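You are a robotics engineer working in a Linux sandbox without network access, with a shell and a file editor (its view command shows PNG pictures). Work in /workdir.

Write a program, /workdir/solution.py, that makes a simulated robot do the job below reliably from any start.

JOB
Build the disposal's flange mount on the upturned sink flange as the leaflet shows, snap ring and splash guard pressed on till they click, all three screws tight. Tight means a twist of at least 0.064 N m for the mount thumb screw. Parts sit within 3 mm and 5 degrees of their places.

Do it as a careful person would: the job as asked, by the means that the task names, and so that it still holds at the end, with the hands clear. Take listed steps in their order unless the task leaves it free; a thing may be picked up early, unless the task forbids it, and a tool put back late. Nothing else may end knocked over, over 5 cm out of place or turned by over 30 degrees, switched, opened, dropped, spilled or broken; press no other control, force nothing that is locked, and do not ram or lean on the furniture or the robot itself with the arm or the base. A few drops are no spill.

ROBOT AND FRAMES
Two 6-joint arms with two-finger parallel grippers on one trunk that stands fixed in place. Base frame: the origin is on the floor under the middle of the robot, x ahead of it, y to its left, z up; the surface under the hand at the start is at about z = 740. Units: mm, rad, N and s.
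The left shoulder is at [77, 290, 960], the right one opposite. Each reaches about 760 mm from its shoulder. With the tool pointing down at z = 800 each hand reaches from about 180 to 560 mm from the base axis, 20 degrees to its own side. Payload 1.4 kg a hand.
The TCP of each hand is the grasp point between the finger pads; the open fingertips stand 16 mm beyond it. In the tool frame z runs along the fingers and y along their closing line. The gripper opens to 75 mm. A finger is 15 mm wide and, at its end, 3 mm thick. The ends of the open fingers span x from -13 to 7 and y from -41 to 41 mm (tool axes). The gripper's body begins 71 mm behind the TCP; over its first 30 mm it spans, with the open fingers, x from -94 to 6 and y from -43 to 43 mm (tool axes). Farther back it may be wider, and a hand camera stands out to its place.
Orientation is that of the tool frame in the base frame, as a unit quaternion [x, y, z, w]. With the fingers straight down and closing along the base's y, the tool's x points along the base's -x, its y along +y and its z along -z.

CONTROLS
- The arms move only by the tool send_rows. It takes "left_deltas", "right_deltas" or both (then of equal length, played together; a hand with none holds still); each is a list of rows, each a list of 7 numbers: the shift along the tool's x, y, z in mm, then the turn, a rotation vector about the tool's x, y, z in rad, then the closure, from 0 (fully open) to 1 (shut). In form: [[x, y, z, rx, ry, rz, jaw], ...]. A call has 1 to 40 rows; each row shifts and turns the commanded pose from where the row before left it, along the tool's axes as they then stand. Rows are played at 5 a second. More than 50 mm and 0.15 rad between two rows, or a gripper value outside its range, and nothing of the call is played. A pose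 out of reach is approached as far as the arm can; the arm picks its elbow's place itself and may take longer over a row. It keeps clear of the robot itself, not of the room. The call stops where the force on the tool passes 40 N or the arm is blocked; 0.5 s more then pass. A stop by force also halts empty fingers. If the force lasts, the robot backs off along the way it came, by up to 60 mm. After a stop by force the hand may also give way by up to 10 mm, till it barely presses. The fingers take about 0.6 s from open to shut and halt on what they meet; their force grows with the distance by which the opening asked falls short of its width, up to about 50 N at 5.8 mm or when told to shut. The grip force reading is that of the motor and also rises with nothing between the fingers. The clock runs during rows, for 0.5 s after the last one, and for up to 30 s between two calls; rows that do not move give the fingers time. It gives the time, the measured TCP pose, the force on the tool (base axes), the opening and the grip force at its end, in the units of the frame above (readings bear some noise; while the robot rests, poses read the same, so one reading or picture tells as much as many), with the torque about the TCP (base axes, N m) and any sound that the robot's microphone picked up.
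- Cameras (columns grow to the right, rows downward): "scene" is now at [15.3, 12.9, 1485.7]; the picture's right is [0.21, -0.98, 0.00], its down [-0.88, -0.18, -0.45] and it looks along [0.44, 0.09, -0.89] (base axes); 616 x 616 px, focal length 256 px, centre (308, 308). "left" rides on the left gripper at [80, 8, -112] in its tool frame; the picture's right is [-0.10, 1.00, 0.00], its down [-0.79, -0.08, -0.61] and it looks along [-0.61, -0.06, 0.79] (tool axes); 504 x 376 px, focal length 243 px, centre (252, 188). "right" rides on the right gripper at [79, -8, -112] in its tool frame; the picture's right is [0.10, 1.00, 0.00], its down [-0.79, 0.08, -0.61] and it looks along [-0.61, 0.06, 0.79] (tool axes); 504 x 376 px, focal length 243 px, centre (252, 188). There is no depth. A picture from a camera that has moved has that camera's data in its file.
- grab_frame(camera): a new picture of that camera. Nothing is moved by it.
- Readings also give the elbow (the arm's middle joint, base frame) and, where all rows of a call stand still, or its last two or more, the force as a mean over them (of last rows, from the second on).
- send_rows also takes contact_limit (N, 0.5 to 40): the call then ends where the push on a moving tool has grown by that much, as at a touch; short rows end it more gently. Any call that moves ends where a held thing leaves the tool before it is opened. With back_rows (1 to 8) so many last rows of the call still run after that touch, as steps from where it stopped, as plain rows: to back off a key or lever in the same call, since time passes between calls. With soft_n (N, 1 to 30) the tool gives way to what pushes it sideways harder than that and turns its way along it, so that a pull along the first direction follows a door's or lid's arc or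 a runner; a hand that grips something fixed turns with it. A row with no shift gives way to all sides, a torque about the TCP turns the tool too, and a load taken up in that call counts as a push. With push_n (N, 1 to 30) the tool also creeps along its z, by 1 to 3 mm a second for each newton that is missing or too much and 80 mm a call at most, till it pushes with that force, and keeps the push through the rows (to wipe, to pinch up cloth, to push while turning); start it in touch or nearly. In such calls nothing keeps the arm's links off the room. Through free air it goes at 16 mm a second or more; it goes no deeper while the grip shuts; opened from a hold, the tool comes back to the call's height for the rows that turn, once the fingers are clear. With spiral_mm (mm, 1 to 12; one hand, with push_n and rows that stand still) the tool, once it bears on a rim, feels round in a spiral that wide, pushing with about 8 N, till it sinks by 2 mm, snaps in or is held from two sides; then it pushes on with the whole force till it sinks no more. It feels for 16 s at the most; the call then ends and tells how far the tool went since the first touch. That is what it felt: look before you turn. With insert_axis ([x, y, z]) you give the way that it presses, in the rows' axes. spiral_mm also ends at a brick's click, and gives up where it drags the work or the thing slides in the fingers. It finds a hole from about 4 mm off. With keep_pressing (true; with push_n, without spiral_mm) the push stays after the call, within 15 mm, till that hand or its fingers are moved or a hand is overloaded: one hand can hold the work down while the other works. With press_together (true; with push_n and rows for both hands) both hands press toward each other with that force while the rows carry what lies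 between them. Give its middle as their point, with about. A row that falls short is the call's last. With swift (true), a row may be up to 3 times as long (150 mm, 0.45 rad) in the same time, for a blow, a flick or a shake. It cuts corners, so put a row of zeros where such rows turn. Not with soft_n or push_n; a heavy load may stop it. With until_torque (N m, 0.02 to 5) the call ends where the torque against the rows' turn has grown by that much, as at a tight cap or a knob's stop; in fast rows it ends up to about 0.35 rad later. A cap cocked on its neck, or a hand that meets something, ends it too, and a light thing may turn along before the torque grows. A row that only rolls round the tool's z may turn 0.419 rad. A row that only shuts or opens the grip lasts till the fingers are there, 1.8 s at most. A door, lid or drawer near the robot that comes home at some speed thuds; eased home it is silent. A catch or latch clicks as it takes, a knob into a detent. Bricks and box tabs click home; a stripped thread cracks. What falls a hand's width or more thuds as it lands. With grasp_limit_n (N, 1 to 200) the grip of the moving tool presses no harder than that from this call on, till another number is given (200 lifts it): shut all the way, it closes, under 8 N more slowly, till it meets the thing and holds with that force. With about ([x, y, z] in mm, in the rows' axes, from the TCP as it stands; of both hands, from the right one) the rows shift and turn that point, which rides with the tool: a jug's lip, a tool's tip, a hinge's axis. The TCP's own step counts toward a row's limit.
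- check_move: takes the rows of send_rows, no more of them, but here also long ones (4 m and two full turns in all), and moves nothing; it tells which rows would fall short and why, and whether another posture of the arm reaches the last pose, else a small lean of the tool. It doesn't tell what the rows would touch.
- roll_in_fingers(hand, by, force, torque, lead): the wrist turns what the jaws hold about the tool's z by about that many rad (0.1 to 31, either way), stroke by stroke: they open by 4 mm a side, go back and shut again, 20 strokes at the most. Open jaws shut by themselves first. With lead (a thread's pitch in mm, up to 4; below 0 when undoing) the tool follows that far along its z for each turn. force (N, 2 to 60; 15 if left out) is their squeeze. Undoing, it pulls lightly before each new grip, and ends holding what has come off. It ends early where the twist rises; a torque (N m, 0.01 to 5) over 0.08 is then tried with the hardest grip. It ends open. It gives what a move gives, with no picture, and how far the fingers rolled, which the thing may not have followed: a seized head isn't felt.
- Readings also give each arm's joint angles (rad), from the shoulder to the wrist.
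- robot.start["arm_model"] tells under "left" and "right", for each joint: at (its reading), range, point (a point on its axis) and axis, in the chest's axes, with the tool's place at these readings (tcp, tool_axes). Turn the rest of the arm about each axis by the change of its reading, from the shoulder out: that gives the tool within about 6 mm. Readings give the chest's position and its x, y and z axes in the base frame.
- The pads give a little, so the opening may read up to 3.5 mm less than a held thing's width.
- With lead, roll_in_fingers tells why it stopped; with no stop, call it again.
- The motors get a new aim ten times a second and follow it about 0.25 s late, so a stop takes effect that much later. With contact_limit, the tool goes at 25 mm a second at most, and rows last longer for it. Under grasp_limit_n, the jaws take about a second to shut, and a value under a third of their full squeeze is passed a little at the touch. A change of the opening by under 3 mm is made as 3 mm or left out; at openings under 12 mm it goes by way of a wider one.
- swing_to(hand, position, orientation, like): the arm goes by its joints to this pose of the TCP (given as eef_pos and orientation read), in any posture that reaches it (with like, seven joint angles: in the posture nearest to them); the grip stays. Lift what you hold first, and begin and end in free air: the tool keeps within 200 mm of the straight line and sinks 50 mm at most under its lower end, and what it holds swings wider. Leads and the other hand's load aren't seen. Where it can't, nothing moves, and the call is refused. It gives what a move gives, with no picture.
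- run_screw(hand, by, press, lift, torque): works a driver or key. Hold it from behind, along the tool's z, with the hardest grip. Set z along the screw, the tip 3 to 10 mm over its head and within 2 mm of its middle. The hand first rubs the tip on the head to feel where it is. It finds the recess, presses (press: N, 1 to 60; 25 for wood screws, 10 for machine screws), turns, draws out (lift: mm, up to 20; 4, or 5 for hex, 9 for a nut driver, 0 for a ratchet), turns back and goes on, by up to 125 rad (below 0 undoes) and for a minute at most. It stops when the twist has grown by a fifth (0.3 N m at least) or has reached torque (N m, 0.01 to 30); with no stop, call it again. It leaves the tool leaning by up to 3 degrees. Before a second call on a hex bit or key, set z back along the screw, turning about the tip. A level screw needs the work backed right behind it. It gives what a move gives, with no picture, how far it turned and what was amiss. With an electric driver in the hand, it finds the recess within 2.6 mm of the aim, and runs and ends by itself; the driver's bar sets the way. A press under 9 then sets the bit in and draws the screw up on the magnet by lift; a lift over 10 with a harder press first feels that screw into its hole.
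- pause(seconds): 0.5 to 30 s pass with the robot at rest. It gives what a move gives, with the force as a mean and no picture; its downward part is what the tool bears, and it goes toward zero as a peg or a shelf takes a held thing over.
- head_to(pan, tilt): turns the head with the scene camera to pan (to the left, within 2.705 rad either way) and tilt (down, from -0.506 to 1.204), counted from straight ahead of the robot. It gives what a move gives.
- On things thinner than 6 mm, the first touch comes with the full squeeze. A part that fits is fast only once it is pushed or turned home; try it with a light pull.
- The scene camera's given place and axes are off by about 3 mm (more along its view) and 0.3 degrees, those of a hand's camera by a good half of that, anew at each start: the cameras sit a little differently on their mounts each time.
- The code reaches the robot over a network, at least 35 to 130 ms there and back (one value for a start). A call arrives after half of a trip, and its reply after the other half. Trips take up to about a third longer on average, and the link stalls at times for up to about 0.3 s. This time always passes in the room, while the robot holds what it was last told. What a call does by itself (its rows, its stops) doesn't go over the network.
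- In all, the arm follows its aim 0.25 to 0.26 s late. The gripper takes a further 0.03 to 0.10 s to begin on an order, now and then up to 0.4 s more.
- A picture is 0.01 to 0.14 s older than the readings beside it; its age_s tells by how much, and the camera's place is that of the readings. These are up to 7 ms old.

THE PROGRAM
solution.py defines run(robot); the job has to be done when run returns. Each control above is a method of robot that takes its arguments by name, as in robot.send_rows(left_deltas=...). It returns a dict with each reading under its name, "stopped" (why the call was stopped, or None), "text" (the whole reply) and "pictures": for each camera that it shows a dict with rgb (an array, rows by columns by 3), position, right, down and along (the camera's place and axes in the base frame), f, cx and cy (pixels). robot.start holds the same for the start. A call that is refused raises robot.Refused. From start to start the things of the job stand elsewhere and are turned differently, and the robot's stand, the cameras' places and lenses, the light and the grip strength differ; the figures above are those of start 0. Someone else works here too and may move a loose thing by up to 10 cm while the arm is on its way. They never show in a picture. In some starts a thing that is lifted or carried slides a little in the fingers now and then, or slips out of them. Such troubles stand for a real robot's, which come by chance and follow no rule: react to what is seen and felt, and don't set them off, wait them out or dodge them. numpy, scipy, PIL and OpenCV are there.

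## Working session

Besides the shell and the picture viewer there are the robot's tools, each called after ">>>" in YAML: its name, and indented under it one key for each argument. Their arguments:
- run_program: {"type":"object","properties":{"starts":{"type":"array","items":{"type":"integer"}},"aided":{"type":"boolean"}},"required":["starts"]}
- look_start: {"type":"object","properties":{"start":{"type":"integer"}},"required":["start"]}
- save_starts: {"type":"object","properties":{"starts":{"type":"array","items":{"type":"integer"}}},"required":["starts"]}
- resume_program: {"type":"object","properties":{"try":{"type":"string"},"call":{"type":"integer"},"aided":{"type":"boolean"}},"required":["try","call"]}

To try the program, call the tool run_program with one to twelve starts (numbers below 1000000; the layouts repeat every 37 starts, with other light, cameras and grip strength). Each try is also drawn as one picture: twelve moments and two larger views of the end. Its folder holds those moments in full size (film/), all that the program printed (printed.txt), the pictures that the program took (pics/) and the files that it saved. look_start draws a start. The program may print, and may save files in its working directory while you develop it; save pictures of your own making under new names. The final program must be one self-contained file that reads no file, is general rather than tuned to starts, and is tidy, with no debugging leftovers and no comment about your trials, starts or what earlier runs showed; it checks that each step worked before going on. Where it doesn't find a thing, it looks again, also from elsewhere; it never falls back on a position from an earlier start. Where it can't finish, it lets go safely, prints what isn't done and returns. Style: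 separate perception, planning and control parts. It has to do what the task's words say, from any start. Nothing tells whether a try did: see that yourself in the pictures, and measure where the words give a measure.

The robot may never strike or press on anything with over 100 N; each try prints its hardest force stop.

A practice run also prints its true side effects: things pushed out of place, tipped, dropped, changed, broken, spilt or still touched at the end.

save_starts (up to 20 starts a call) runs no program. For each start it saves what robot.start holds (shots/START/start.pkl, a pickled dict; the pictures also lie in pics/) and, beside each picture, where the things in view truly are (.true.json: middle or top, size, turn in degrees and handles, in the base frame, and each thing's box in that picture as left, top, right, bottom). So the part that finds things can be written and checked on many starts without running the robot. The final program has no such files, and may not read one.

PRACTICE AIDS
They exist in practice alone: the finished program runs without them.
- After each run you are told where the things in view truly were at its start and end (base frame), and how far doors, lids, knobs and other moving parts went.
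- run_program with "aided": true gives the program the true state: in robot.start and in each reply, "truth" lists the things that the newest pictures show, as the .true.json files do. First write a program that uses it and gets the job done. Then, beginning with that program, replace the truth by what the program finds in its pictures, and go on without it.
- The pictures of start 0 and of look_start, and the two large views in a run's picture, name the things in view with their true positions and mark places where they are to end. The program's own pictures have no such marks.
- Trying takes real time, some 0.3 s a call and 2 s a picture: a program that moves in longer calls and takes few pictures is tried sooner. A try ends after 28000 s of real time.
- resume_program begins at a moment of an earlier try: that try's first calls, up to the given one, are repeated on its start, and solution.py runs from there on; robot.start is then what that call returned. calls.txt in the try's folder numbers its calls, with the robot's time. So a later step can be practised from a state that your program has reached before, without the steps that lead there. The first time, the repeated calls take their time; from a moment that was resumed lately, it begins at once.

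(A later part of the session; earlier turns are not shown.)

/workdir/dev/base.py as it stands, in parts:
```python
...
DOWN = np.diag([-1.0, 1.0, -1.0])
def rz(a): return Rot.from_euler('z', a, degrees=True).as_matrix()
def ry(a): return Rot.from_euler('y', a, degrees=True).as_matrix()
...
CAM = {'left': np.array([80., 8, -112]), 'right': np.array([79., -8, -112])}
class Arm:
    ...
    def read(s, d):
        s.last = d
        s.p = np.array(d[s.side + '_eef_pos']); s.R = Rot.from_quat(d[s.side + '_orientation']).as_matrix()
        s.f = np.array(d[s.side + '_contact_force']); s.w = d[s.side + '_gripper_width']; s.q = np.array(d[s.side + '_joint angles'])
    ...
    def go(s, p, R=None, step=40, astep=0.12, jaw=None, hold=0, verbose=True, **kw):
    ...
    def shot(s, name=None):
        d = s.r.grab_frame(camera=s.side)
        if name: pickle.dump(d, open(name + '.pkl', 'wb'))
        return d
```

View /workdir/m.png

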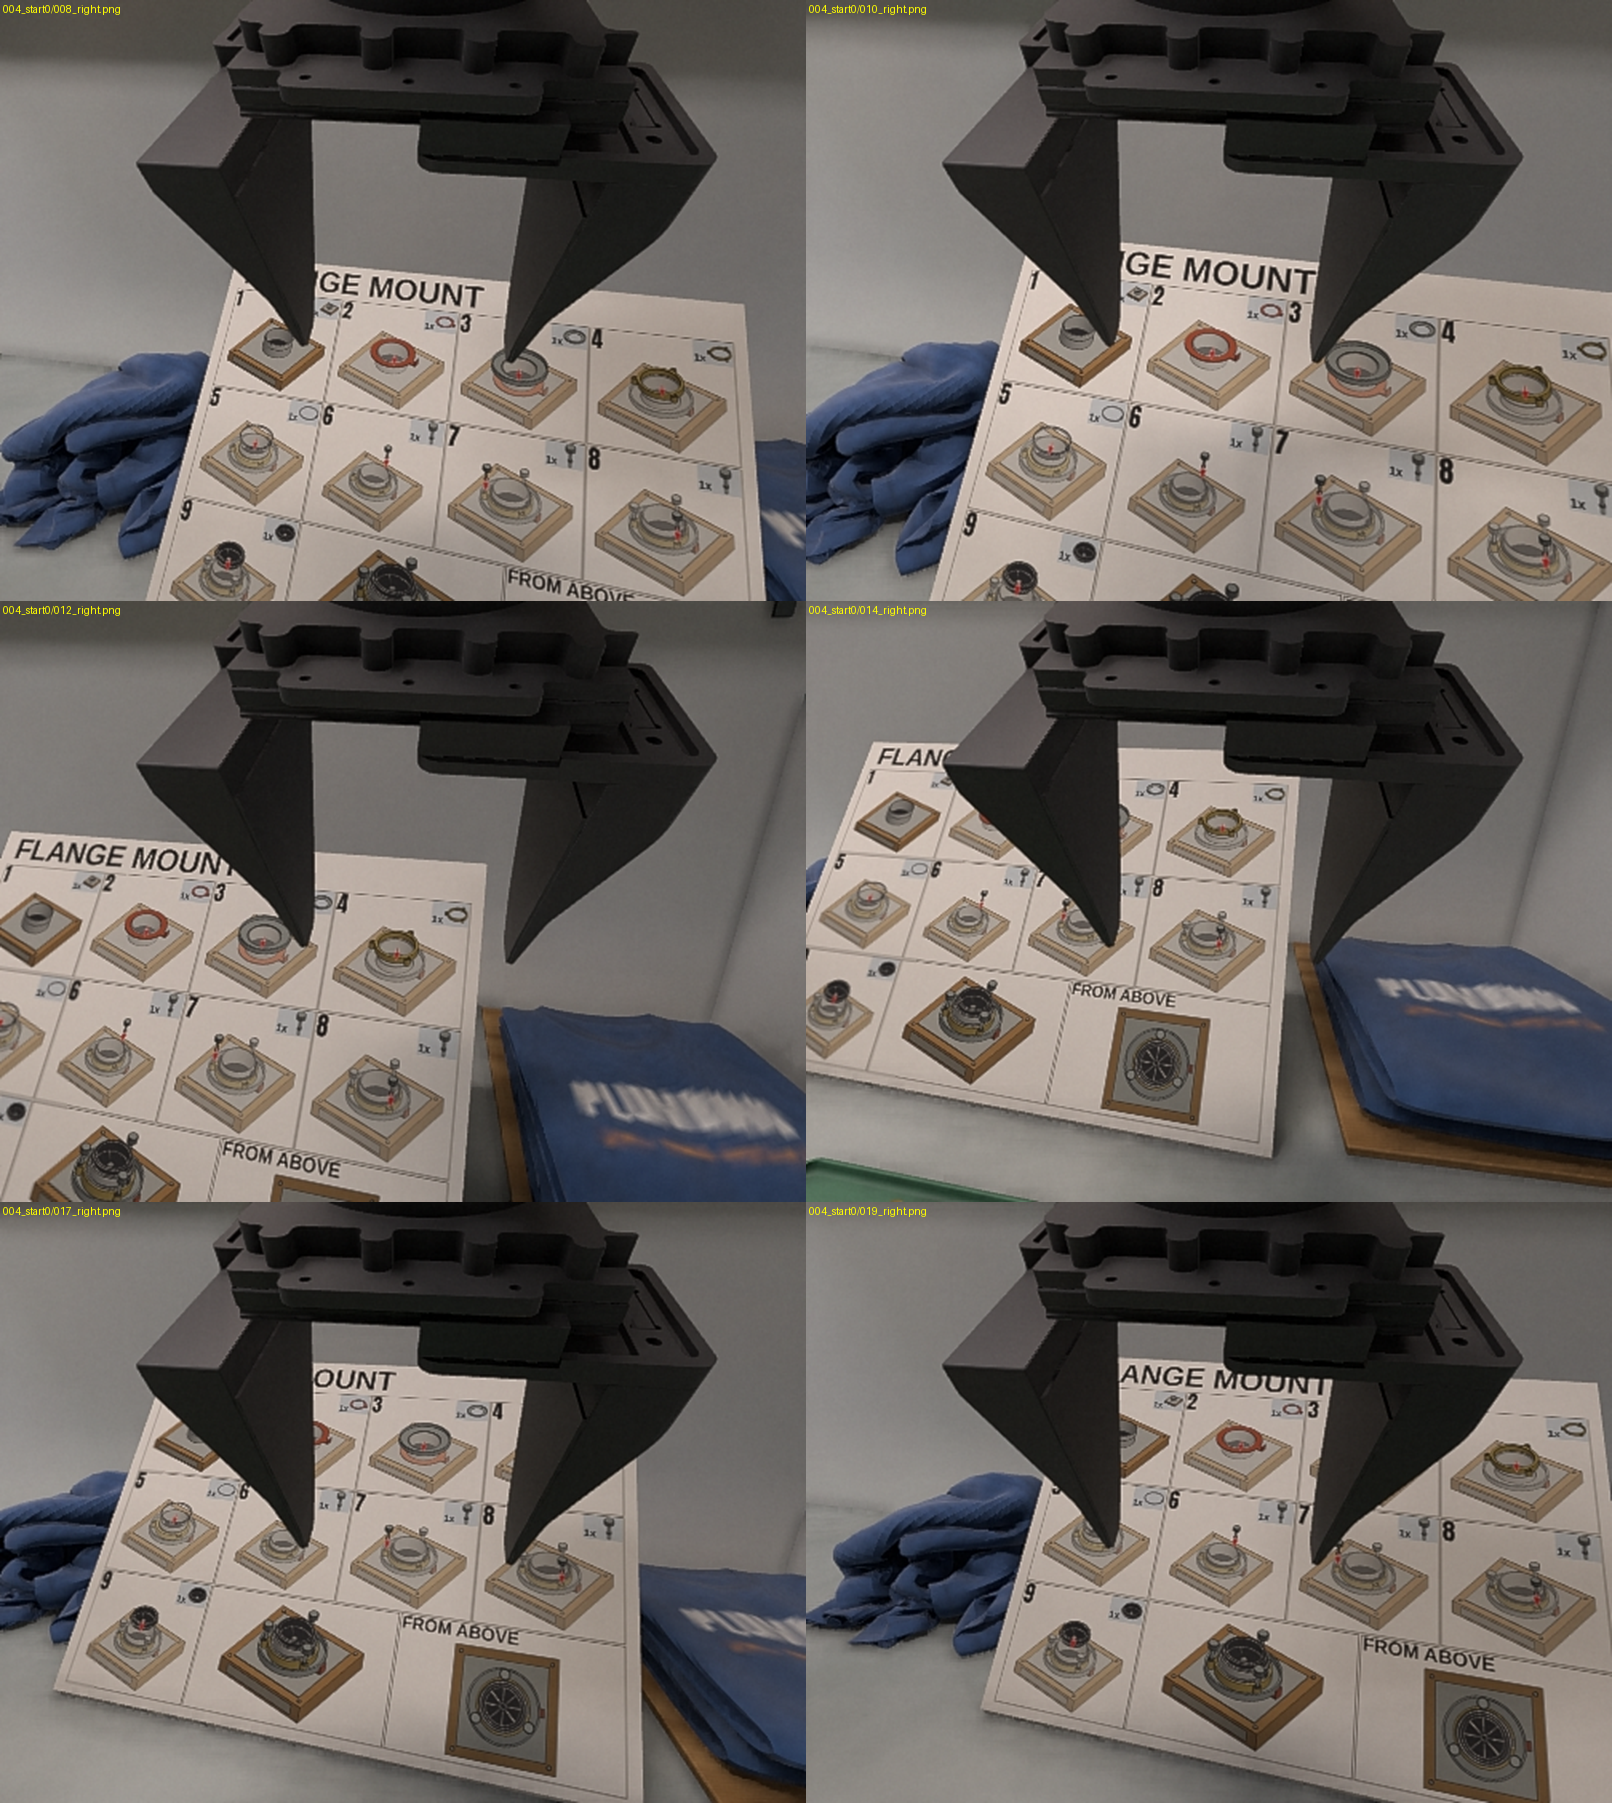

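```bash
cd /workdir; cat > dev/kin.py <<'E'
class Kin:
    def __init__(s, m, chest):
        s.idx = [i for i, a in enumerate(m['axis']) if np.linalg.norm(a) > 0.5]
        s.at = np.array(m['at'])[s.idx]; s.rng = np.array(m['range'])[s.idx]
        s.pt = np.array(m['point'])[s.idx] + chest; s.ax = np.array(m['axis'])[s.idx]
        s.ax /= np.linalg.norm(s.ax, axis=1)[:, None]
        s.tcp = np.array(m['tcp']) + chest; s.R0 = Rot.from_matrix(np.array(m['tool_axes']).T).as_matrix()
    def fk(s, q, jac=False):
        R = np.eye(3); t = np.zeros(3); P = []; A = []
        for i in range(6):
            P.append(R @ s.pt[i] + t); A.append(R @ s.ax[i])
            Ri = Rot.from_rotvec(s.ax[i] * (q[i] - s.at[i])).as_matrix()
            t = t + R @ (s.pt[i] - Ri @ s.pt[i]); R = R @ Ri
        p = R @ s.tcp + t
        if jac:
            A = np.array(A); P = np.array(P)
            return p, R @ s.R0, np.vstack([np.cross(A, p - P).T, A.T])
        return p, R @ s.R0
    def ik(s, p, R, q=None):
        q = s.at.copy() if q is None else np.array(q, float)
        W = np.array([1, 1, 1, 200, 200, 200.])
        for _ in range(60):
            pp, RR, J = s.fk(q, True)
            e = np.r_[p - pp, Rot.from_matrix(R @ RR.T).as_rotvec()] * W
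            if np.linalg.norm(e) < 0.05: break
            J = J * W[:, None]
            dq = np.linalg.solve(J.T @ J + 25 * np.eye(6), J.T @ e)
            q = np.clip(q + dq * min(1, 0.4 / np.abs(dq).max()), s.rng[:, 0], s.rng[:, 1])
        return q, np.linalg.norm(e)
E
cat > dev/t.py <<'E'
exec(open('dev/base.py').read()); exec(open('dev/kin.py').read())
d=pickle.load(open('shots/0/start.pkl','rb'))
K={s:Kin(d['arm_model'][s],np.array(d['chest position'])) for s in ('left','right')}
print(K['right'].fk(np.array([0.39,0.92,0.34,1.18,1.82,0.3])))
print(K['right'].fk(np.array([0.14,-0.34,2.09,1.39,1.58,0.14])))
k=K['right']
for z in (770,850,950):
  for y in (-350,-200,0,100,200):
    row=[]
    for x in (200,300,400,500,550,600,650,700):
        ok=[a for a in range(-180,180,10) if k.ik(np.array([x,y,z]),rz(a)@DOWN)[1]<1]
        row.append(f'{x}:{len(ok)*10:3d}')
    print(z,y,' '.join(row))
E
python3 dev/t.py
```

```text
(array([ 594.92, -110.72, 1042.88]), array([[-0.74, -0.  ,  0.67],
       [ 0.01,  1.  ,  0.01],
       [-0.67,  0.01, -0.74]]))
(array([ 198.51, -275.7 ,  983.88]), array([[-1.  ,  0.  ,  0.  ],
       [ 0.  ,  1.  , -0.01],
       [-0.  , -0.01, -1.  ]]))
770 -350 200:270 300:250 400:250 500:240 550:210 600: 40 650:  0 700:  0
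770 -200 200:260 300:250 400:250 500:250 550:180 600: 20 650:  0 700:  0
770 0 200:250 300:250 400:250 500: 60 550:  0 600:  0 650:  0 700:  0
770 100 200:240 300:250 400:100 500:  0 550:  0 600:  0 650:  0 700:  0
770 200 200: 90 300:  0 400:  0 500:  0 550:  0 600:  0 650:  0 700:  0
850 -350 200:270 300:250 400:250 500:240 550:130 600:  0 650:  0 700:  0
850 -200 200:260 300:250 400:250 500:250 550:120 600:  0 650:  0 700:  0
850 0 200:250 300:250 400:250 500: 20 550:  0 600:  0 650:  0 700:  0
850 100 200:240 300:250 400: 50 500:  0 550:  0 600:  0 650:  0 700:  0
850 200 200: 50 300:  0 400:  0 500:  0 550:  0 600:  0 650:  0 700:  0
950 -350 200:270 300:250 400:250 500:100 550:  0 600:  0 650:  0 700:  0
950 -200 200:260 300:250 400:250 500: 90 550:  0 600:  0 650:  0 700:  0
950 0 200:250 300:250 400: 80 500:  0 550:  0 600:  0 650:  0 700:  0
950 100 200:170 300: 60 400:  0 500:  0 550:  0 600:  0 650:  0 700:  0
950 200 200:  0 300:  0 400:  0 500:  0 550:  0 600:  0 650:  0 700:  0
```

```bash
cd /workdir; cat > dev/e2.py <<'E'
CAMR = {'left': np.array([[-0.10, 1.0, 0.0], [-0.79, -0.08, -0.61], [-0.61, -0.06, 0.79]]), 'right': np.array([[0.10, 1.0, 0.0], [-0.79, 0.08, -0.61], [-0.61, 0.06, 0.79]])}
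def run(robot):
    L, R = Arm(robot, 'left'), Arm(robot, 'right')
    K = {s: Kin(robot.start['arm_model'][s], np.array(robot.start['chest position'])) for s in ('left', 'right')}
    L.go([300, 350, 1000])
    n = Rot.from_euler('z', -4, degrees=True).apply([-0.81, 0.0, 0.586])
    c = np.array([691., -159, 873]); u = Rot.from_euler('z', -4, degrees=True).apply([0, 1, 0]); v = np.cross(n, u)
    if v[2] < 0: v = -v
    R.go([450, -200, 1000], ry(-30) @ DOWN)
    for k, (a, b) in enumerate([(150, 60), (50, 60), (-50, 60), (-150, 60), (-150, -20), (-50, -20), (50, -20), (150, -20), (150, -110), (0, -110), (-130, -110)]):
        Rt = rz(-4) @ ry(-30 if b > -100 else -38) @ DOWN
        ray = Rt @ np.array([-np.sin(np.radians(19)), 0, np.cos(np.radians(19))])
        tgt = c + a * u + b * v
        for dist in range(120, 400, 2):
            p = tgt - dist * ray - Rt @ CAM['right']
            tip = p + Rt @ [0, 0, 16]; body = p + Rt @ [-94, 0, -71]
            if (tip - c) @ n > 25 and (body - c) @ n > 30 and K['right'].ik(p, Rt)[1] < 0.1 and K['right'].ik(p, Rt)[0][2] > 0.45: break
        print(dist)
        R.go(p, Rt)
        R.shot('leaf%d' % k)
    R.go([450, -200, 950], DOWN)
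    def views(A, name, c, lst):
        for j, (yaw, pitch, dist) in enumerate(lst):
            Rt = rz(yaw) @ ry(-pitch) @ DOWN
            ray = Rt @ np.array([-np.sin(np.radians(20)), 0, np.cos(np.radians(20))])
            p = np.array(c) - dist * ray - Rt @ CAM[A.side]
            q, e = K[A.side].ik(p, Rt)
            if e > 0.1 or q[2] < 0.45: print('skip', name, j); continue
            if np.linalg.norm(p[:2] - A.cp[:2]) > 60:
                A.go(np.r_[A.cp[:2], max(A.cp[2], 870)], verbose=False); A.go(np.r_[p[:2], max(p[2], 870)], Rt, verbose=False)
            A.go(p, Rt)
            A.shot('%s%d' % (name, j))
    V = [(0, -15, 185), (0, 10, 175), (-60, 10, 175), (60, 10, 175), (0, 35, 200)]
    views(R, 'mount', [458, -165, 757], V)
    views(R, 'guard', [405, -276, 760], [(0, -15, 215), (60, 0, 185), (-60, 10, 185), (-60, 35, 200)])
    views(R, 'screw', [290, -272, 790], [(0, -15, 185), (70, 10, 175), (-60, 10, 175), (-70, 40, 190)])
    views(R, 'snap', [252, -92, 757], [(0, -15, 185), (0, 10, 175), (-60, 10, 175), (40, 35, 200)])
    R.go([300, -300, 950], DOWN)
    views(L, 'backup', [519, 377, 750], [(0, -15, 215), (0, 10, 195), (60, 10, 195), (0, 35, 220)])
    views(L, 'gasket', [331, 405, 755], [(0, -15, 215), (0, 10, 195), (60, 10, 195), (-80, 10, 195), (-30, 35, 220)])
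    views(L, 'flange', [357, 88, 810], [(0, -15, 215), (0, 10, 175), (-60, 10, 175), (-90, 10, 175), (-30, 35, 200), (-30, 55, 230)])
    L.go([300, 250, 950], DOWN)
    for j in (0.3, 0.6, 0.9, 1.0, 0.0):
        L.go(L.cp, jaw=j, hold=3); L.shot('jaw%d' % (j * 10))
E
cat dev/base.py dev/kin.py dev/e2.py > solution.py
```

```text
(no output)
```

>>> run_program:
  starts: [0]
  aided: true

```text
start 0: the program ran to its end; ended at 130 s after 107 calls; force stops 1, the hardest at 46 N; side effects: mount guard is still touched; picture: runs/005_start0/film.png
truly, at the start (base frame, mm): upturned sink flange middle [357.0, 88.0, 777.0], turned 88.0 degrees; fiber gasket middle [331.0, 405.0, 760.0], turned -179.0 degrees; backup ring middle [519.0, 377.0, 750.0], turned 134.0 degrees; mounting ring middle [458.0, -165.0, 752.0], turned -93.0 degrees; snap ring middle [252.0, -92.0, 759.0], turned -2.0 degrees; mount thumb screw middle [240.0, -270.0, 773.0], turned -93.0 degrees; mount thumb screw middle [290.0, -272.0, 773.0], turned -93.0 degrees; mount thumb screw middle [339.0, -275.0, 773.0], turned -93.0 degrees; splash guard middle [405.0, -276.0, 754.0], turned -93.0 degrees; mounting ring tray middle [368.0, -201.0, 751.0], turned -93.0 degrees; backup ring tray middle [420.0, 359.0, 746.0], turned -99.0 degrees; flange mount leaflet middle [691.0, -159.0, 873.0], turned -94.0 degrees
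truly, at the end (base frame, mm): upturned sink flange middle [275.0, 116.0, 777.0], turned 88.0 degrees; fiber gasket middle [331.0, 405.0, 760.0], turned -179.0 degrees; backup ring middle [519.0, 377.0, 750.0], turned 134.0 degrees; mounting ring middle [452.0, -159.0, 752.0], turned -96.0 degrees; snap ring middle [250.0, -74.0, 759.0], turned -6.0 degrees; mount thumb screw middle [229.0, -251.0, 773.0], turned -91.0 degrees; mount thumb screw middle [277.0, -255.0, 773.0], turned -96.0 degrees; mount thumb screw middle [326.0, -299.0, 751.0], turned -107.0 degrees; splash guard middle [196.0, -229.0, 825.0], turned -103.0 degrees; mounting ring tray middle [360.0, -189.0, 751.0], turned -96.0 degrees; backup ring tray middle [420.0, 359.0, 746.0], turned -99.0 degrees
t cmd [360.55 397.   840.29] err [2.75 0.8  3.61] rot err [ 0.43 -0.86  0.64] f [ 0.1 -0.3  0.3] w 75.0 q [-0.25  0.67  0.    1.55  1.16  1.64 -0.23] t 95.2
left cmd [331.73 397.   827.47] err [ 1.07  1.   -2.17] rot err [0.76 0.6  0.53] f [ 2.6 -0.1 -0.3] w 75.0 q [-0.32  0.26  0.    2.17  0.55  1.53 -0.31] t 96.7
left cmd [338.29 401.63 827.47] err [ 1.11 -0.13 -0.47] rot err [ 0.38 -0.48 -0.56] f [-0.8 -0.9  0.2] w 75.0 q [-0.38  0.26  0.    2.15  0.58  1.68  0.65] t 99.2
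left cmd [323.25 402.89 827.47] err [ 2.45  3.11 -3.27] rot err [0.46 0.08 0.67] f [ 1.   0.5 -0.7] w 75.0 q [-0.33  0.23  0.    2.2   0.73  1.41 -1.71] t 104.0
left cmd [283.32 423.29 835.33] err [ 0.78  1.81 -1.93] rot err [ 0.74  0.71 -0.22] f [ 2.3  0.9 -0.4] w 75.0 q [-0.72 -0.01  0.    2.48  0.45  1.01 -1.19] t 106.5
skip flange 0
left cmd [367.73  80.   865.15] err [ 0.77  3.1  -0.05] rot err [ 0.24  0.13 -0.09] f [-0.5 -0.1 -0.1] w 75.0 q [0.59 0.48 0.   1.67 0.85 1.67 0.58] t 110.5
left cmd [355.44  74.7  865.15] err [ 4.46  3.5  -5.85] rot err [ 0.95 -0.17  1.01] f [ 1.9 -1.5  0.4] w 75.0 q [ 0.66  0.48  0.    1.71  0.81  1.52 -0.37] t 112.9
left cmd [349.    77.27 865.15] err [ 5.3   2.83 -7.65] rot err [ 0.75 -0.08  0.9 ] f [-0.2  0.6 -0.1] w 75.0 q [ 0.68  0.45  0.    1.74  0.84  1.45 -0.87] t 114.6
left cmd [323.51  98.1  878.86] err [ 3.09  1.9  -5.26] rot err [ 0.72  0.23 -0.18] f [ 2.  -1.6 -0.2] w 75.0 q [ 0.67 -0.01  0.    2.35  0.2   1.66  0.12] t 117.2
left cmd [279.79 123.34 870.82] err [ 8.51 -2.14 -2.02] rot err [ 1.61  1.97 -0.15] f [ 2.7 -0.4  0.1] w 75.0 q [ 0.75 -0.34  0.    2.83 -0.25  1.75  0.13] t 118.5
left cmd [300. 250. 950.] err [ 7.5 -3.3 -1.6] rot err [1.72 1.37 0.11] f [-2.2  0.7 -0.9] w 75.0 q [0.19 0.13 0.   1.82 1.22 1.59 0.2 ] t 121.2
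left cmd [300. 250. 950.] err [ 7.9 -3.  -1.9] rot err [1.6  1.37 0.23] f [-0.1  0.  -0.4] w 53.0 q [0.19 0.13 0.   1.82 1.22 1.59 0.2 ] t 122.8
left cmd [300. 250. 950.] err [ 8.  -3.  -1.9] rot err [1.72 1.37 0.23] f [-0.1  0.4 -0.8] w 30.0 q [0.19 0.13 0.   1.82 1.22 1.59 0.2 ] t 124.4
left cmd [300. 250. 950.] err [ 8.  -2.9 -1.4] rot err [1.72 1.6  0.23] f [-1.5 -0.2 -1.3] w 8.0 q [0.19 0.13 0.   1.82 1.23 1.59 0.2 ] t 126.0
left cmd [300. 250. 950.] err [ 8.1 -3.  -1.3] rot err [1.72 1.49 0.23] f [ 0.3 -0.2 -0.7] w 0.0 q [0.19 0.13 0.   1.82 1.23 1.59 0.2 ] t 127.7
left cmd [300. 250. 950.] err [ 8.1 -3.2 -1.3] rot err [1.6  1.49 0.23] f [-0.9 -0.4 -0.4] w 74.8 q [0.19 0.13 0.   1.81 1.23 1.59 0.2 ] t 129.7
```

```bash
cd /workdir; cut -c1-220 runs/005_start0/printed.txt | head -70; ls runs/005_start0/*.pkl | tr '\n' ' '
```

```text
left cmd [ 300.  350. 1000.] err [-0.7  0.8 -3.6] rot err [0.46 0.23 0.35] f [-0.6 -0.6 -1.6] w 75.0 q [-0.17  0.06  0.    1.7   1.38  1.58 -0.17] t 1.8
right cmd [ 450. -200. 1000.] err [-3.7  2.2 -4.6] rot err [0.08 1.18 0.14] f [ 1.5  0.  -0.3] w 75.0 q [0.29 0.2  0.   1.57 0.88 1.71 0.25] t 3.5
398
right cmd [ 561.57    8.44 1125.22] err [ -51.67 -105.44  -54.82] rot err [ 1.45 -2.46  2.27] f [-2.1 -1.1 -1.1] w 75.0 q [0.47 0.8  0.   0.36 1.47 1.81 0.44] t 6.4
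398
right cmd [ 554.59  -91.32 1125.22] err [ -53.39 -106.38  -63.72] rot err [-0.07 -0.02  1.61] f [2.6 1.  0.9] w 75.0 q [0.26 0.48 0.   0.93 1.23 1.72 0.26] t 9.7
398
right cmd [ 547.61 -191.08 1125.22] err [ -49.11 -106.92  -69.22] rot err [-0.07  0.93  1.72] f [1.9 0.1 1.3] w 75.0 q [0.01 0.4  0.   1.07 1.16 1.6  0.04] t 13.0
398
right cmd [ 540.64 -290.83 1125.22] err [ -48.04 -106.47  -59.62] rot err [-0.35 -0.84  1.66] f [-0.5 -0.2 -0.7] w 75.0 q [-0.24  0.41  0.    1.03  1.18  1.47 -0.17] t 16.6
220
right cmd [ 627.88 -296.93  943.64] err [ -51.08 -105.17  -61.84] rot err [0.23 0.31 2.28] f [-3.1  0.5  0.1] w 75.0 q [-0.21  0.74  0.    1.24  0.65  1.48 -0.15] t 18.6
266
right cmd [ 600.23 -194.76  973.82] err [ -48.73 -105.04  -69.32] rot err [0.24 0.45 2.28] f [ 2.9 -0.3  0. ] w 75.0 q [0.   0.58 0.   1.42 0.63 1.58 0.03] t 20.6
398
right cmd [ 507.82  -88.05 1060.42] err [ -51.02 -106.75  -65.82] rot err [0.23 0.09 2.28] f [ 0.7  0.1 -0.6] w 75.0 q [0.29 0.23 0.   1.55 0.86 1.73 0.28] t 24.5
398
right cmd [ 514.8    11.71 1060.42] err [ -58.2  -109.41  -62.42] rot err [ 0.47 -0.17  2.23] f [-2.1 -1.2 -0.8] w 75.0 q [0.52 0.39 0.   1.31 0.97 1.83 0.49] t 27.9
214
right cmd [589.57   6.48 860.83] err [ -56.57 -101.48  -57.23] rot err [ 0.72 -0.56  2.2 ] f [-1.6 -0.9  1.7] w 75.0 q [0.47 0.73 0.   1.64 0.16 1.86 0.41] t 30.1
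172
right cmd [ 614.24 -145.61  837.96] err [ -48.54 -102.39  -56.76] rot err [-0.08 -0.79  1.68] f [-0.3  0.   0.4] w 75.0 q [ 0.13  0.74  0.    1.76 -0.02  1.67  0.13] t 31.6
172
right cmd [ 605.17 -275.3   837.96] err [ -46.27 -104.3   -60.46] rot err [-0.28 -0.53  1.61] f [-2.4  2.   1.2] w 75.0 q [-0.17  0.74  0.    1.77 -0.04  1.49 -0.11] t 33.0
right cmd [ 450. -200.  950.] err [ -52.9 -111.9  -71.5] rot err [0.23 1.03 2.06] f [-2.1 -1.  -0.7] w 75.0 q [-0.03  0.49  0.    1.62  1.05  1.57 -0.07] t 34.8
skip mount 0
right cmd [ 467.75 -157.    811.97] err [ -41.55 -106.5   -46.77] rot err [ 0.94 -1.83  2.38] f [-0.4  0.8  3.2] w 75.0 q [0.09 0.61 0.   1.92 0.4  1.57 0.05] t 36.2
right cmd [ 469.8  -169.44  811.97] err [ -20.1  -113.16  -47.77] rot err [-1.58 -6.62  2.48] f [ 2.4 -1.6  4.4] w 75.0 q [0.02 0.62 0.   1.92 0.4  1.75 1.02] t 38.7
right cmd [ 455.95 -152.56  811.97] err [ -63.85 -122.64  -49.07] rot err [-3.35  3.02 -2.23] f [-1.9  0.6 15.5] w 75.5 q [ 0.13  0.58  0.    1.99  0.52  1.49 -0.87] t 43.0
right cmd [ 423.12 -157.    825.28] err [ -34.92 -141.    -47.58] rot err [-8.13 -3.03  1.77] f [-3.3 -9.2 12.9] w 76.0 q [ 0.09  0.28  0.    2.6  -0.4   1.72 -0.04] t 45.6
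right cmd [ 433.58 -268.    845.55] err [ -43.28 -108.8   -59.95] rot err [ 0.01 -1.22  1.85] f [0.6 1.2 0. ] w 76.0 q [-0.18  0.85  0.    1.48  1.04  1.62 -0.21] t 49.6
right cmd [ 405.93 -258.38  821.84] err [ -32.33 -122.62  -49.54] rot err [-2.93 -2.49  1.24] f [ 1.6 -0.6  8.6] w 76.0 q [-0.1   0.51  0.    2.09  0.49  1.62 -1.18] t 52.0
right cmd [ 414.3  -276.11  823.63] err [-40.7  -97.09 -54.93] rot err [ 3.6  -1.18  3.53] f [-0.9  3.7  8.3] w 75.8 q [-0.29  0.5   0.    2.11  0.4   1.62  0.69] t 56.2
right cmd [ 394.49 -241.8   828.28] err [ -27.09 -114.2   -49.28] rot err [ 0.53 -4.37  1.87] f [-0.8  0.  13.7] w 75.8 q [-0.03  0.27  0.    2.52 -0.09  2.06  0.9 ] t 57.6
right cmd [ 321.2  -264.    845.67] err [ -43.2  -115.6   -62.17] rot err [-0.46 -0.86  1.79] f [-0.6  0.7 -0.4] w 75.8 q [-0.25  0.53  0.    2.09  0.76  1.65 -0.27] t 62.4
right cmd [ 285.82 -260.1   844.97] err [ -48.32 -115.8   -66.07] rot err [-0.01  0.76  2.1 ] f [ 0.6  0.7 -0.7] w 75.8 q [-0.33  0.08  0.    2.64  0.44  1.4  -1.58] t 65.5
right cmd [ 301.8  -276.44  844.97] err [ -46.6  -112.86  -65.07] rot err [ 0.08 -0.25  2.77] f [-0.6  1.2  0.8] w 75.8 q [-0.47  0.14  0.    2.57  0.28  1.66  0.53] t 70.0
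right cmd [ 286.56 -239.16  849.98] err [ -41.36 -133.44  -68.58] rot err [13.64  7.01  6.82] f [ 1.7 -1.2 -0.4] w 75.8 q [-0.25 -0.04  0.    2.78  0.12  1.9   0.8 ] t 71.2
right cmd [283.2  -84.   812.67] err [ -57.4  -131.5     4.63] rot err [12.79  7.61  4.69] f [ 9.7 -4.2 30.1] w 75.8 q [0.22 0.42 0.   2.19 0.9  1.3  0.06] t 76.2
STOP stopped in row 4 (right hand): the force on the tool passed its limit at 46 N (the readings are from after the stop); the commanded pose is now the measured one
right cmd [261.75 -84.   811.97] err [ -51.65 -134.9     8.23] rot err [11.68 22.61  5.66] f [ 0.1  0.2 -0.6] w 75.5 q [0.23 0.19 0.   2.4  0.74 1.32 0.12] t 77.4
right cmd [263.8  -96.44 811.97] err [ -40.2  -129.96    3.13] rot err [12.63 19.8   7.03] f [ 0.1  0.5 -1.2] w 75.5 q [0.13 0.2  0.   2.4  0.78 1.48 1.02] t 79.9
right cmd [ 220.14 -108.29  825.28] err [  -8.14 -126.61    0.22] rot err [  3.38  40.42 -49.75] f [ 2.2  1.4 -1.7] w 75.5 q [ 0.1  -0.08  0.    2.6   0.59  1.36  0.37] t 81.9
right cmd [ 300. -300.  950.] err [ -88.6   64.3 -124.4] rot err [ 11.97   1.04 -15.42] f [ 0.6  1.1 -0.9] w 75.5 q [ 0.09 -0.08  0.    2.6   0.6   1.36  0.37] t 82.7
skip backup 0
left cmd [519.73 369.   822.47] err [2.47 5.5  6.53] rot err [ 0.78 -0.78  0.3 ] f [0.4 0.1 0.4] w 75.0 q [-0.15  0.86  0.    1.18  0.91  1.56 -0.15] t 86.4
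left cmd [526.29 373.63 822.47] err [3.01 0.87 2.73] rot err [ 0.25 -0.96 -0.44] f [-0.3 -0.4  0.6] w 75.0 q [-0.18  0.89  0.    1.14  0.98  1.71  0.85] t 88.9
left cmd [468.56 369.   830.33] err [ 0.04  2.2  -5.83] rot err [0.23 0.81 0.79] f [-0.1 -0.4  0.3] w 75.0 q [-0.2   0.39  0.    2.09  0.07  1.47 -0.15] t 91.5
left cmd [360.55 397.   840.29] err [2.75 0.8  3.61] rot err [ 0.43 -0.86  0.64] f [ 0.1 -0.3  0.3] w 75.0 q [-0.25  0.67  0.    1.55  1.16  1.64 -0.23] t 95.2
left cmd [331.73 397.   827.47] err [ 1.07  1.   -2.17] rot err [0.76 0.6  0.53] f [ 2.6 -0.1 -0.3] w 75.0 q [-0.32  0.26  0.    2.17  0.55  1.53 -0.31] t 96.7
left cmd [338.29 401.63 827.47] err [ 1.11 -0.13 -0.47] rot err [ 0.38 -0.48 -0.56] f [-0.8 -0.9  0.2] w 75.0 q [-0.38  0.26  0.    2.15  0.58  1.68  0.65] t 99.2
left cmd [323.25 402.89 827.47] err [ 2.45  3.11 -3.27] rot err [0.46 0.08 0.67] f [ 1.   0.5 -0.7] w 75.0 q [-0.33  0.23  0.    2.2   0.73  1.41 -1.71] t 104.0
left cmd [283.32 423.29 835.33] err [ 0.78  1.81 -1.93] rot err [ 0.74  0.71 -0.22] f [ 2.3  0.9 -0.4] w 75.0 q [-0.72 -0.01  0.    2.48  0.45  1.01 -1.19] t 106.5
skip flange 0
left cmd [367.73  80.   865.15] err [ 0.77  3.1  -0.05] rot err [ 0.24  0.13 -0.09] f [-0.5 -0.1 -0.1] w 75.0 q [0.59 0.48 0.   1.67 0.85 1.67 0.58] t 110.5
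left cmd [355.44  74.7  865.15] err [ 4.46  3.5  -5.85] rot err [ 0.95 -0.17  1.01] f [ 1.9 -1.5  0.4] w 75.0 q [ 0.66  0.48  0.    1.71  0.81  1.52 -0.37] t 112.9
left cmd [349.    77.27 865.15] err [ 5.3   2.83 -7.65] rot err [ 0.75 -0.08  0.9 ] f [-0.2  0.6 -0.1] w 75.0 q [ 0.68  0.45  0.    1.74  0.84  1.45 -0.87] t 114.6
left cmd [323.51  98.1  878.86] err [ 3.09  1.9  -5.26] rot err [ 0.72  0.23 -0.18] f [ 2.  -1.6 -0.2] w 75.0 q [ 0.67 -0.01  0.    2.35  0.2   1.66  0.12] t 117.2
left cmd [279.79 123.34 870.82] err [ 8.51 -2.14 -2.02] rot err [ 1.61  1.97 -0.15] f [ 2.7 -0.4  0.1] w 75.0 q [ 0.75 -0.34  0.    2.83 -0.25  1.75  0.13] t 118.5
left cmd [300. 250. 950.] err [ 7.5 -3.3 -1.6] rot err [1.72 1.37 0.11] f [-2.2  0.7 -0.9] w 75.0 q [0.19 0.13 0.   1.82 1.22 1.59 0.2 ] t 121.2
left cmd [300. 250. 950.] err [ 7.9 -3.  -1.9] rot err [1.6  1.37 0.23] f [-0.1  0.  -0.4] w 53.0 q [0.19 0.13 0.   1.82 1.22 1.59 0.2 ] t 122.8
left cmd [300. 250. 950.] err [ 8.  -3.  -1.9] rot err [1.72 1.37 0.23] f [-0.1  0.4 -0.8] w 30.0 q [0.19 0.13 0.   1.82 1.22 1.59 0.2 ] t 124.4
left cmd [300. 250. 950.] err [ 8.  -2.9 -1.4] rot err [1.72 1.6  0.23] f [-1.5 -0.2 -1.3] w 8.0 q [0.19 0.13 0.   1.82 1.23 1.59 0.2 ] t 126.0
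left cmd [300. 250. 950.] err [ 8.1 -3.  -1.3] rot err [1.72 1.49 0.23] f [ 0.3 -0.2 -0.7] w 0.0 q [0.19 0.13 0.   1.82 1.23 1.59 0.2 ] t 127.7
left cmd [300. 250. 950.] err [ 8.1 -3.2 -1.3] rot err [1.6  1.49 0.23] f [-0.9 -0.4 -0.4] w 74.8 q [0.19 0.13 0.   1.81 1.23 1.59 0.2 ] t 129.7
runs/005_start0/backup1.pkl runs/005_start0/backup2.pkl runs/005_start0/backup3.pkl runs/005_start0/flange1.pkl runs/005_start0/flange2.pkl runs/005_start0/flange3.pkl runs/005_start0/flange4.pkl runs/005_start0/flange5.pkl runs/005_start0/gasket0.pkl runs/005_start0/gasket1.pkl runs/005_start0/gasket2.pkl runs/005_start0/gasket3.pkl runs/005_start0/gasket4.pkl runs/005_start0/guard0.pkl runs/005_start0/guard1.pkl runs/005_start0/guard2.pkl runs/005_start0/guard3.pkl runs/005_start0/jaw0.pkl runs/005_start0/jaw10.pkl runs/005_start0/jaw3.pkl runs/005_start0/jaw6.pkl runs/005_start0/jaw9.pkl runs/005_start0/leaf0.pkl runs/005_start0/leaf1.pkl runs/005_start0/leaf10.pkl runs/005_start0/leaf2.pkl runs/005_start0/leaf3.pkl runs/005_start0/leaf4.pkl runs/005_start0/leaf5.pkl runs/005_start0/leaf6.pkl runs/005_start0/leaf7.pkl runs/005_start0/leaf8.pkl runs/005_start0/leaf9.pkl runs/005_start0/mount1.pkl runs/005_start0/mount2.pkl runs/005_start0/mount3.pkl runs/005_start0/mount4.pkl runs/005_start0/screw0.pkl runs/005_start0/screw1.pkl runs/005_start0/screw2.pkl runs/005_start0/screw3.pkl runs/005_start0/snap0.pkl runs/005_start0/snap1.pkl runs/005_start0/snap2.pkl runs/005_start0/snap3.pkl 
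```

View /workdir/runs/005_start0/film.png

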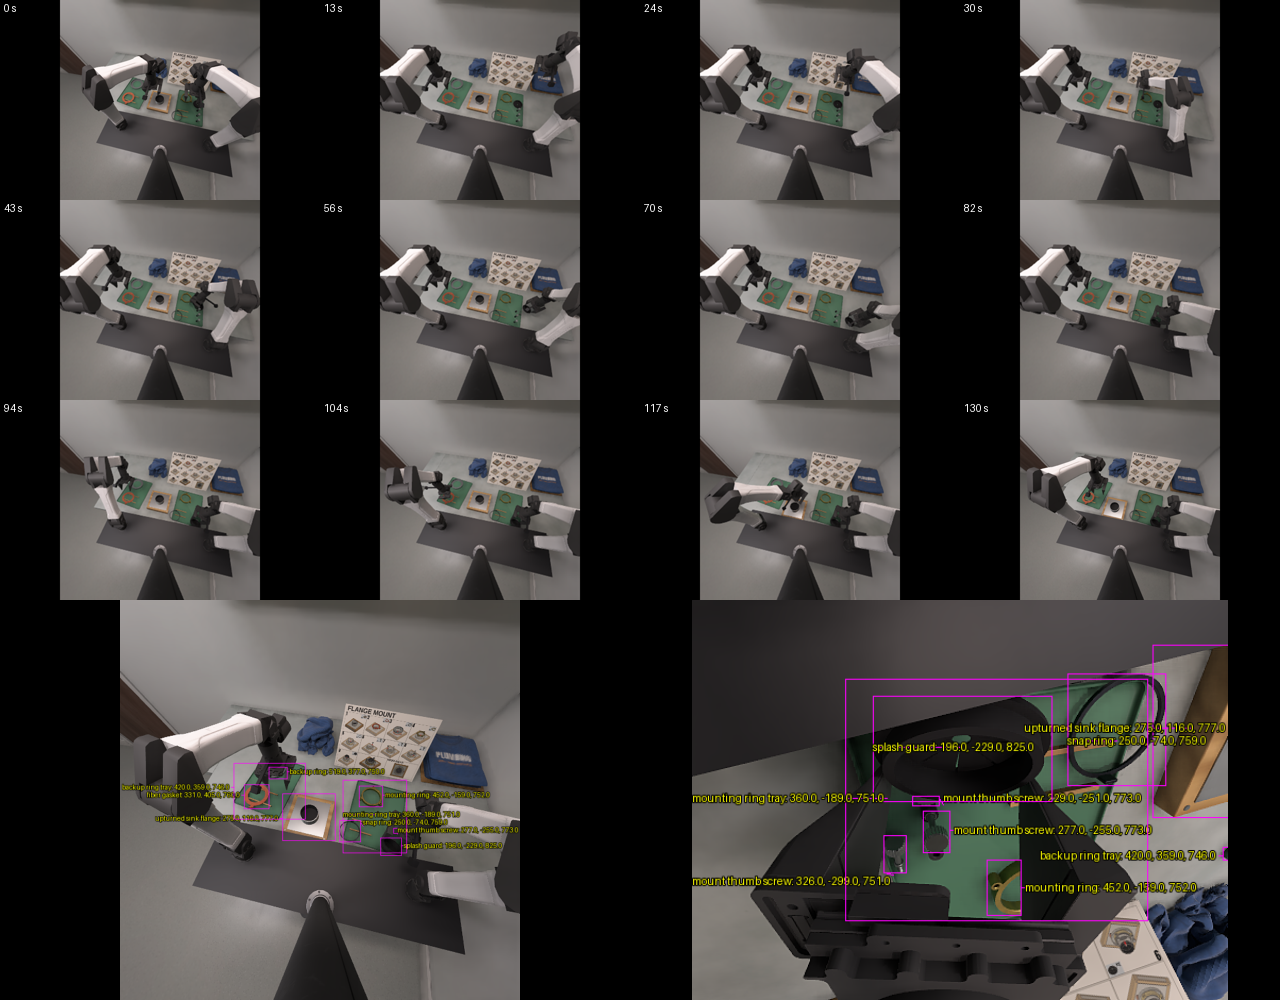

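```bash
cd /workdir; cat > dev/pm.py <<'E'
import sys,pickle
from PIL import Image, ImageDraw
out,cols,sc=sys.argv[1],int(sys.argv[2]),float(sys.argv[3]); fs=sys.argv[4:]
crop=None
if fs[0].startswith('crop='): crop=tuple(map(int,fs[0][5:].split(','))); fs=fs[1:]
ims=[]
for f in fs:
    d=pickle.load(open(f,'rb'))
    m=Image.fromarray(list(d['pictures'].values())[0]['rgb'])
    if m.size==(504,376): m=m.rotate(180)
    if crop: m=m.crop(crop)
    m=m.resize((int(m.size[0]*sc),int(m.size[1]*sc)),Image.LANCZOS)
    ImageDraw.Draw(m).text((3,3),f.split('/')[-1],fill=(255,255,0))
    ims.append(m)
W=max(m.size[0] for m in ims);H=max(m.size[1] for m in ims)
o=Image.new('RGB',(W*cols,H*((len(ims)+cols-1)//cols)))
for i,m in enumerate(ims): o.paste(m,((i%cols)*W,(i//cols)*H))
o.save(out)
E
R=runs/005_start0; python3 dev/pm.py m.png 3 1.8 crop=70,140,430,376 $R/backup?.pkl $R/gasket?.pkl $R/flange[1-4].pkl
```

```text
(no output)
```

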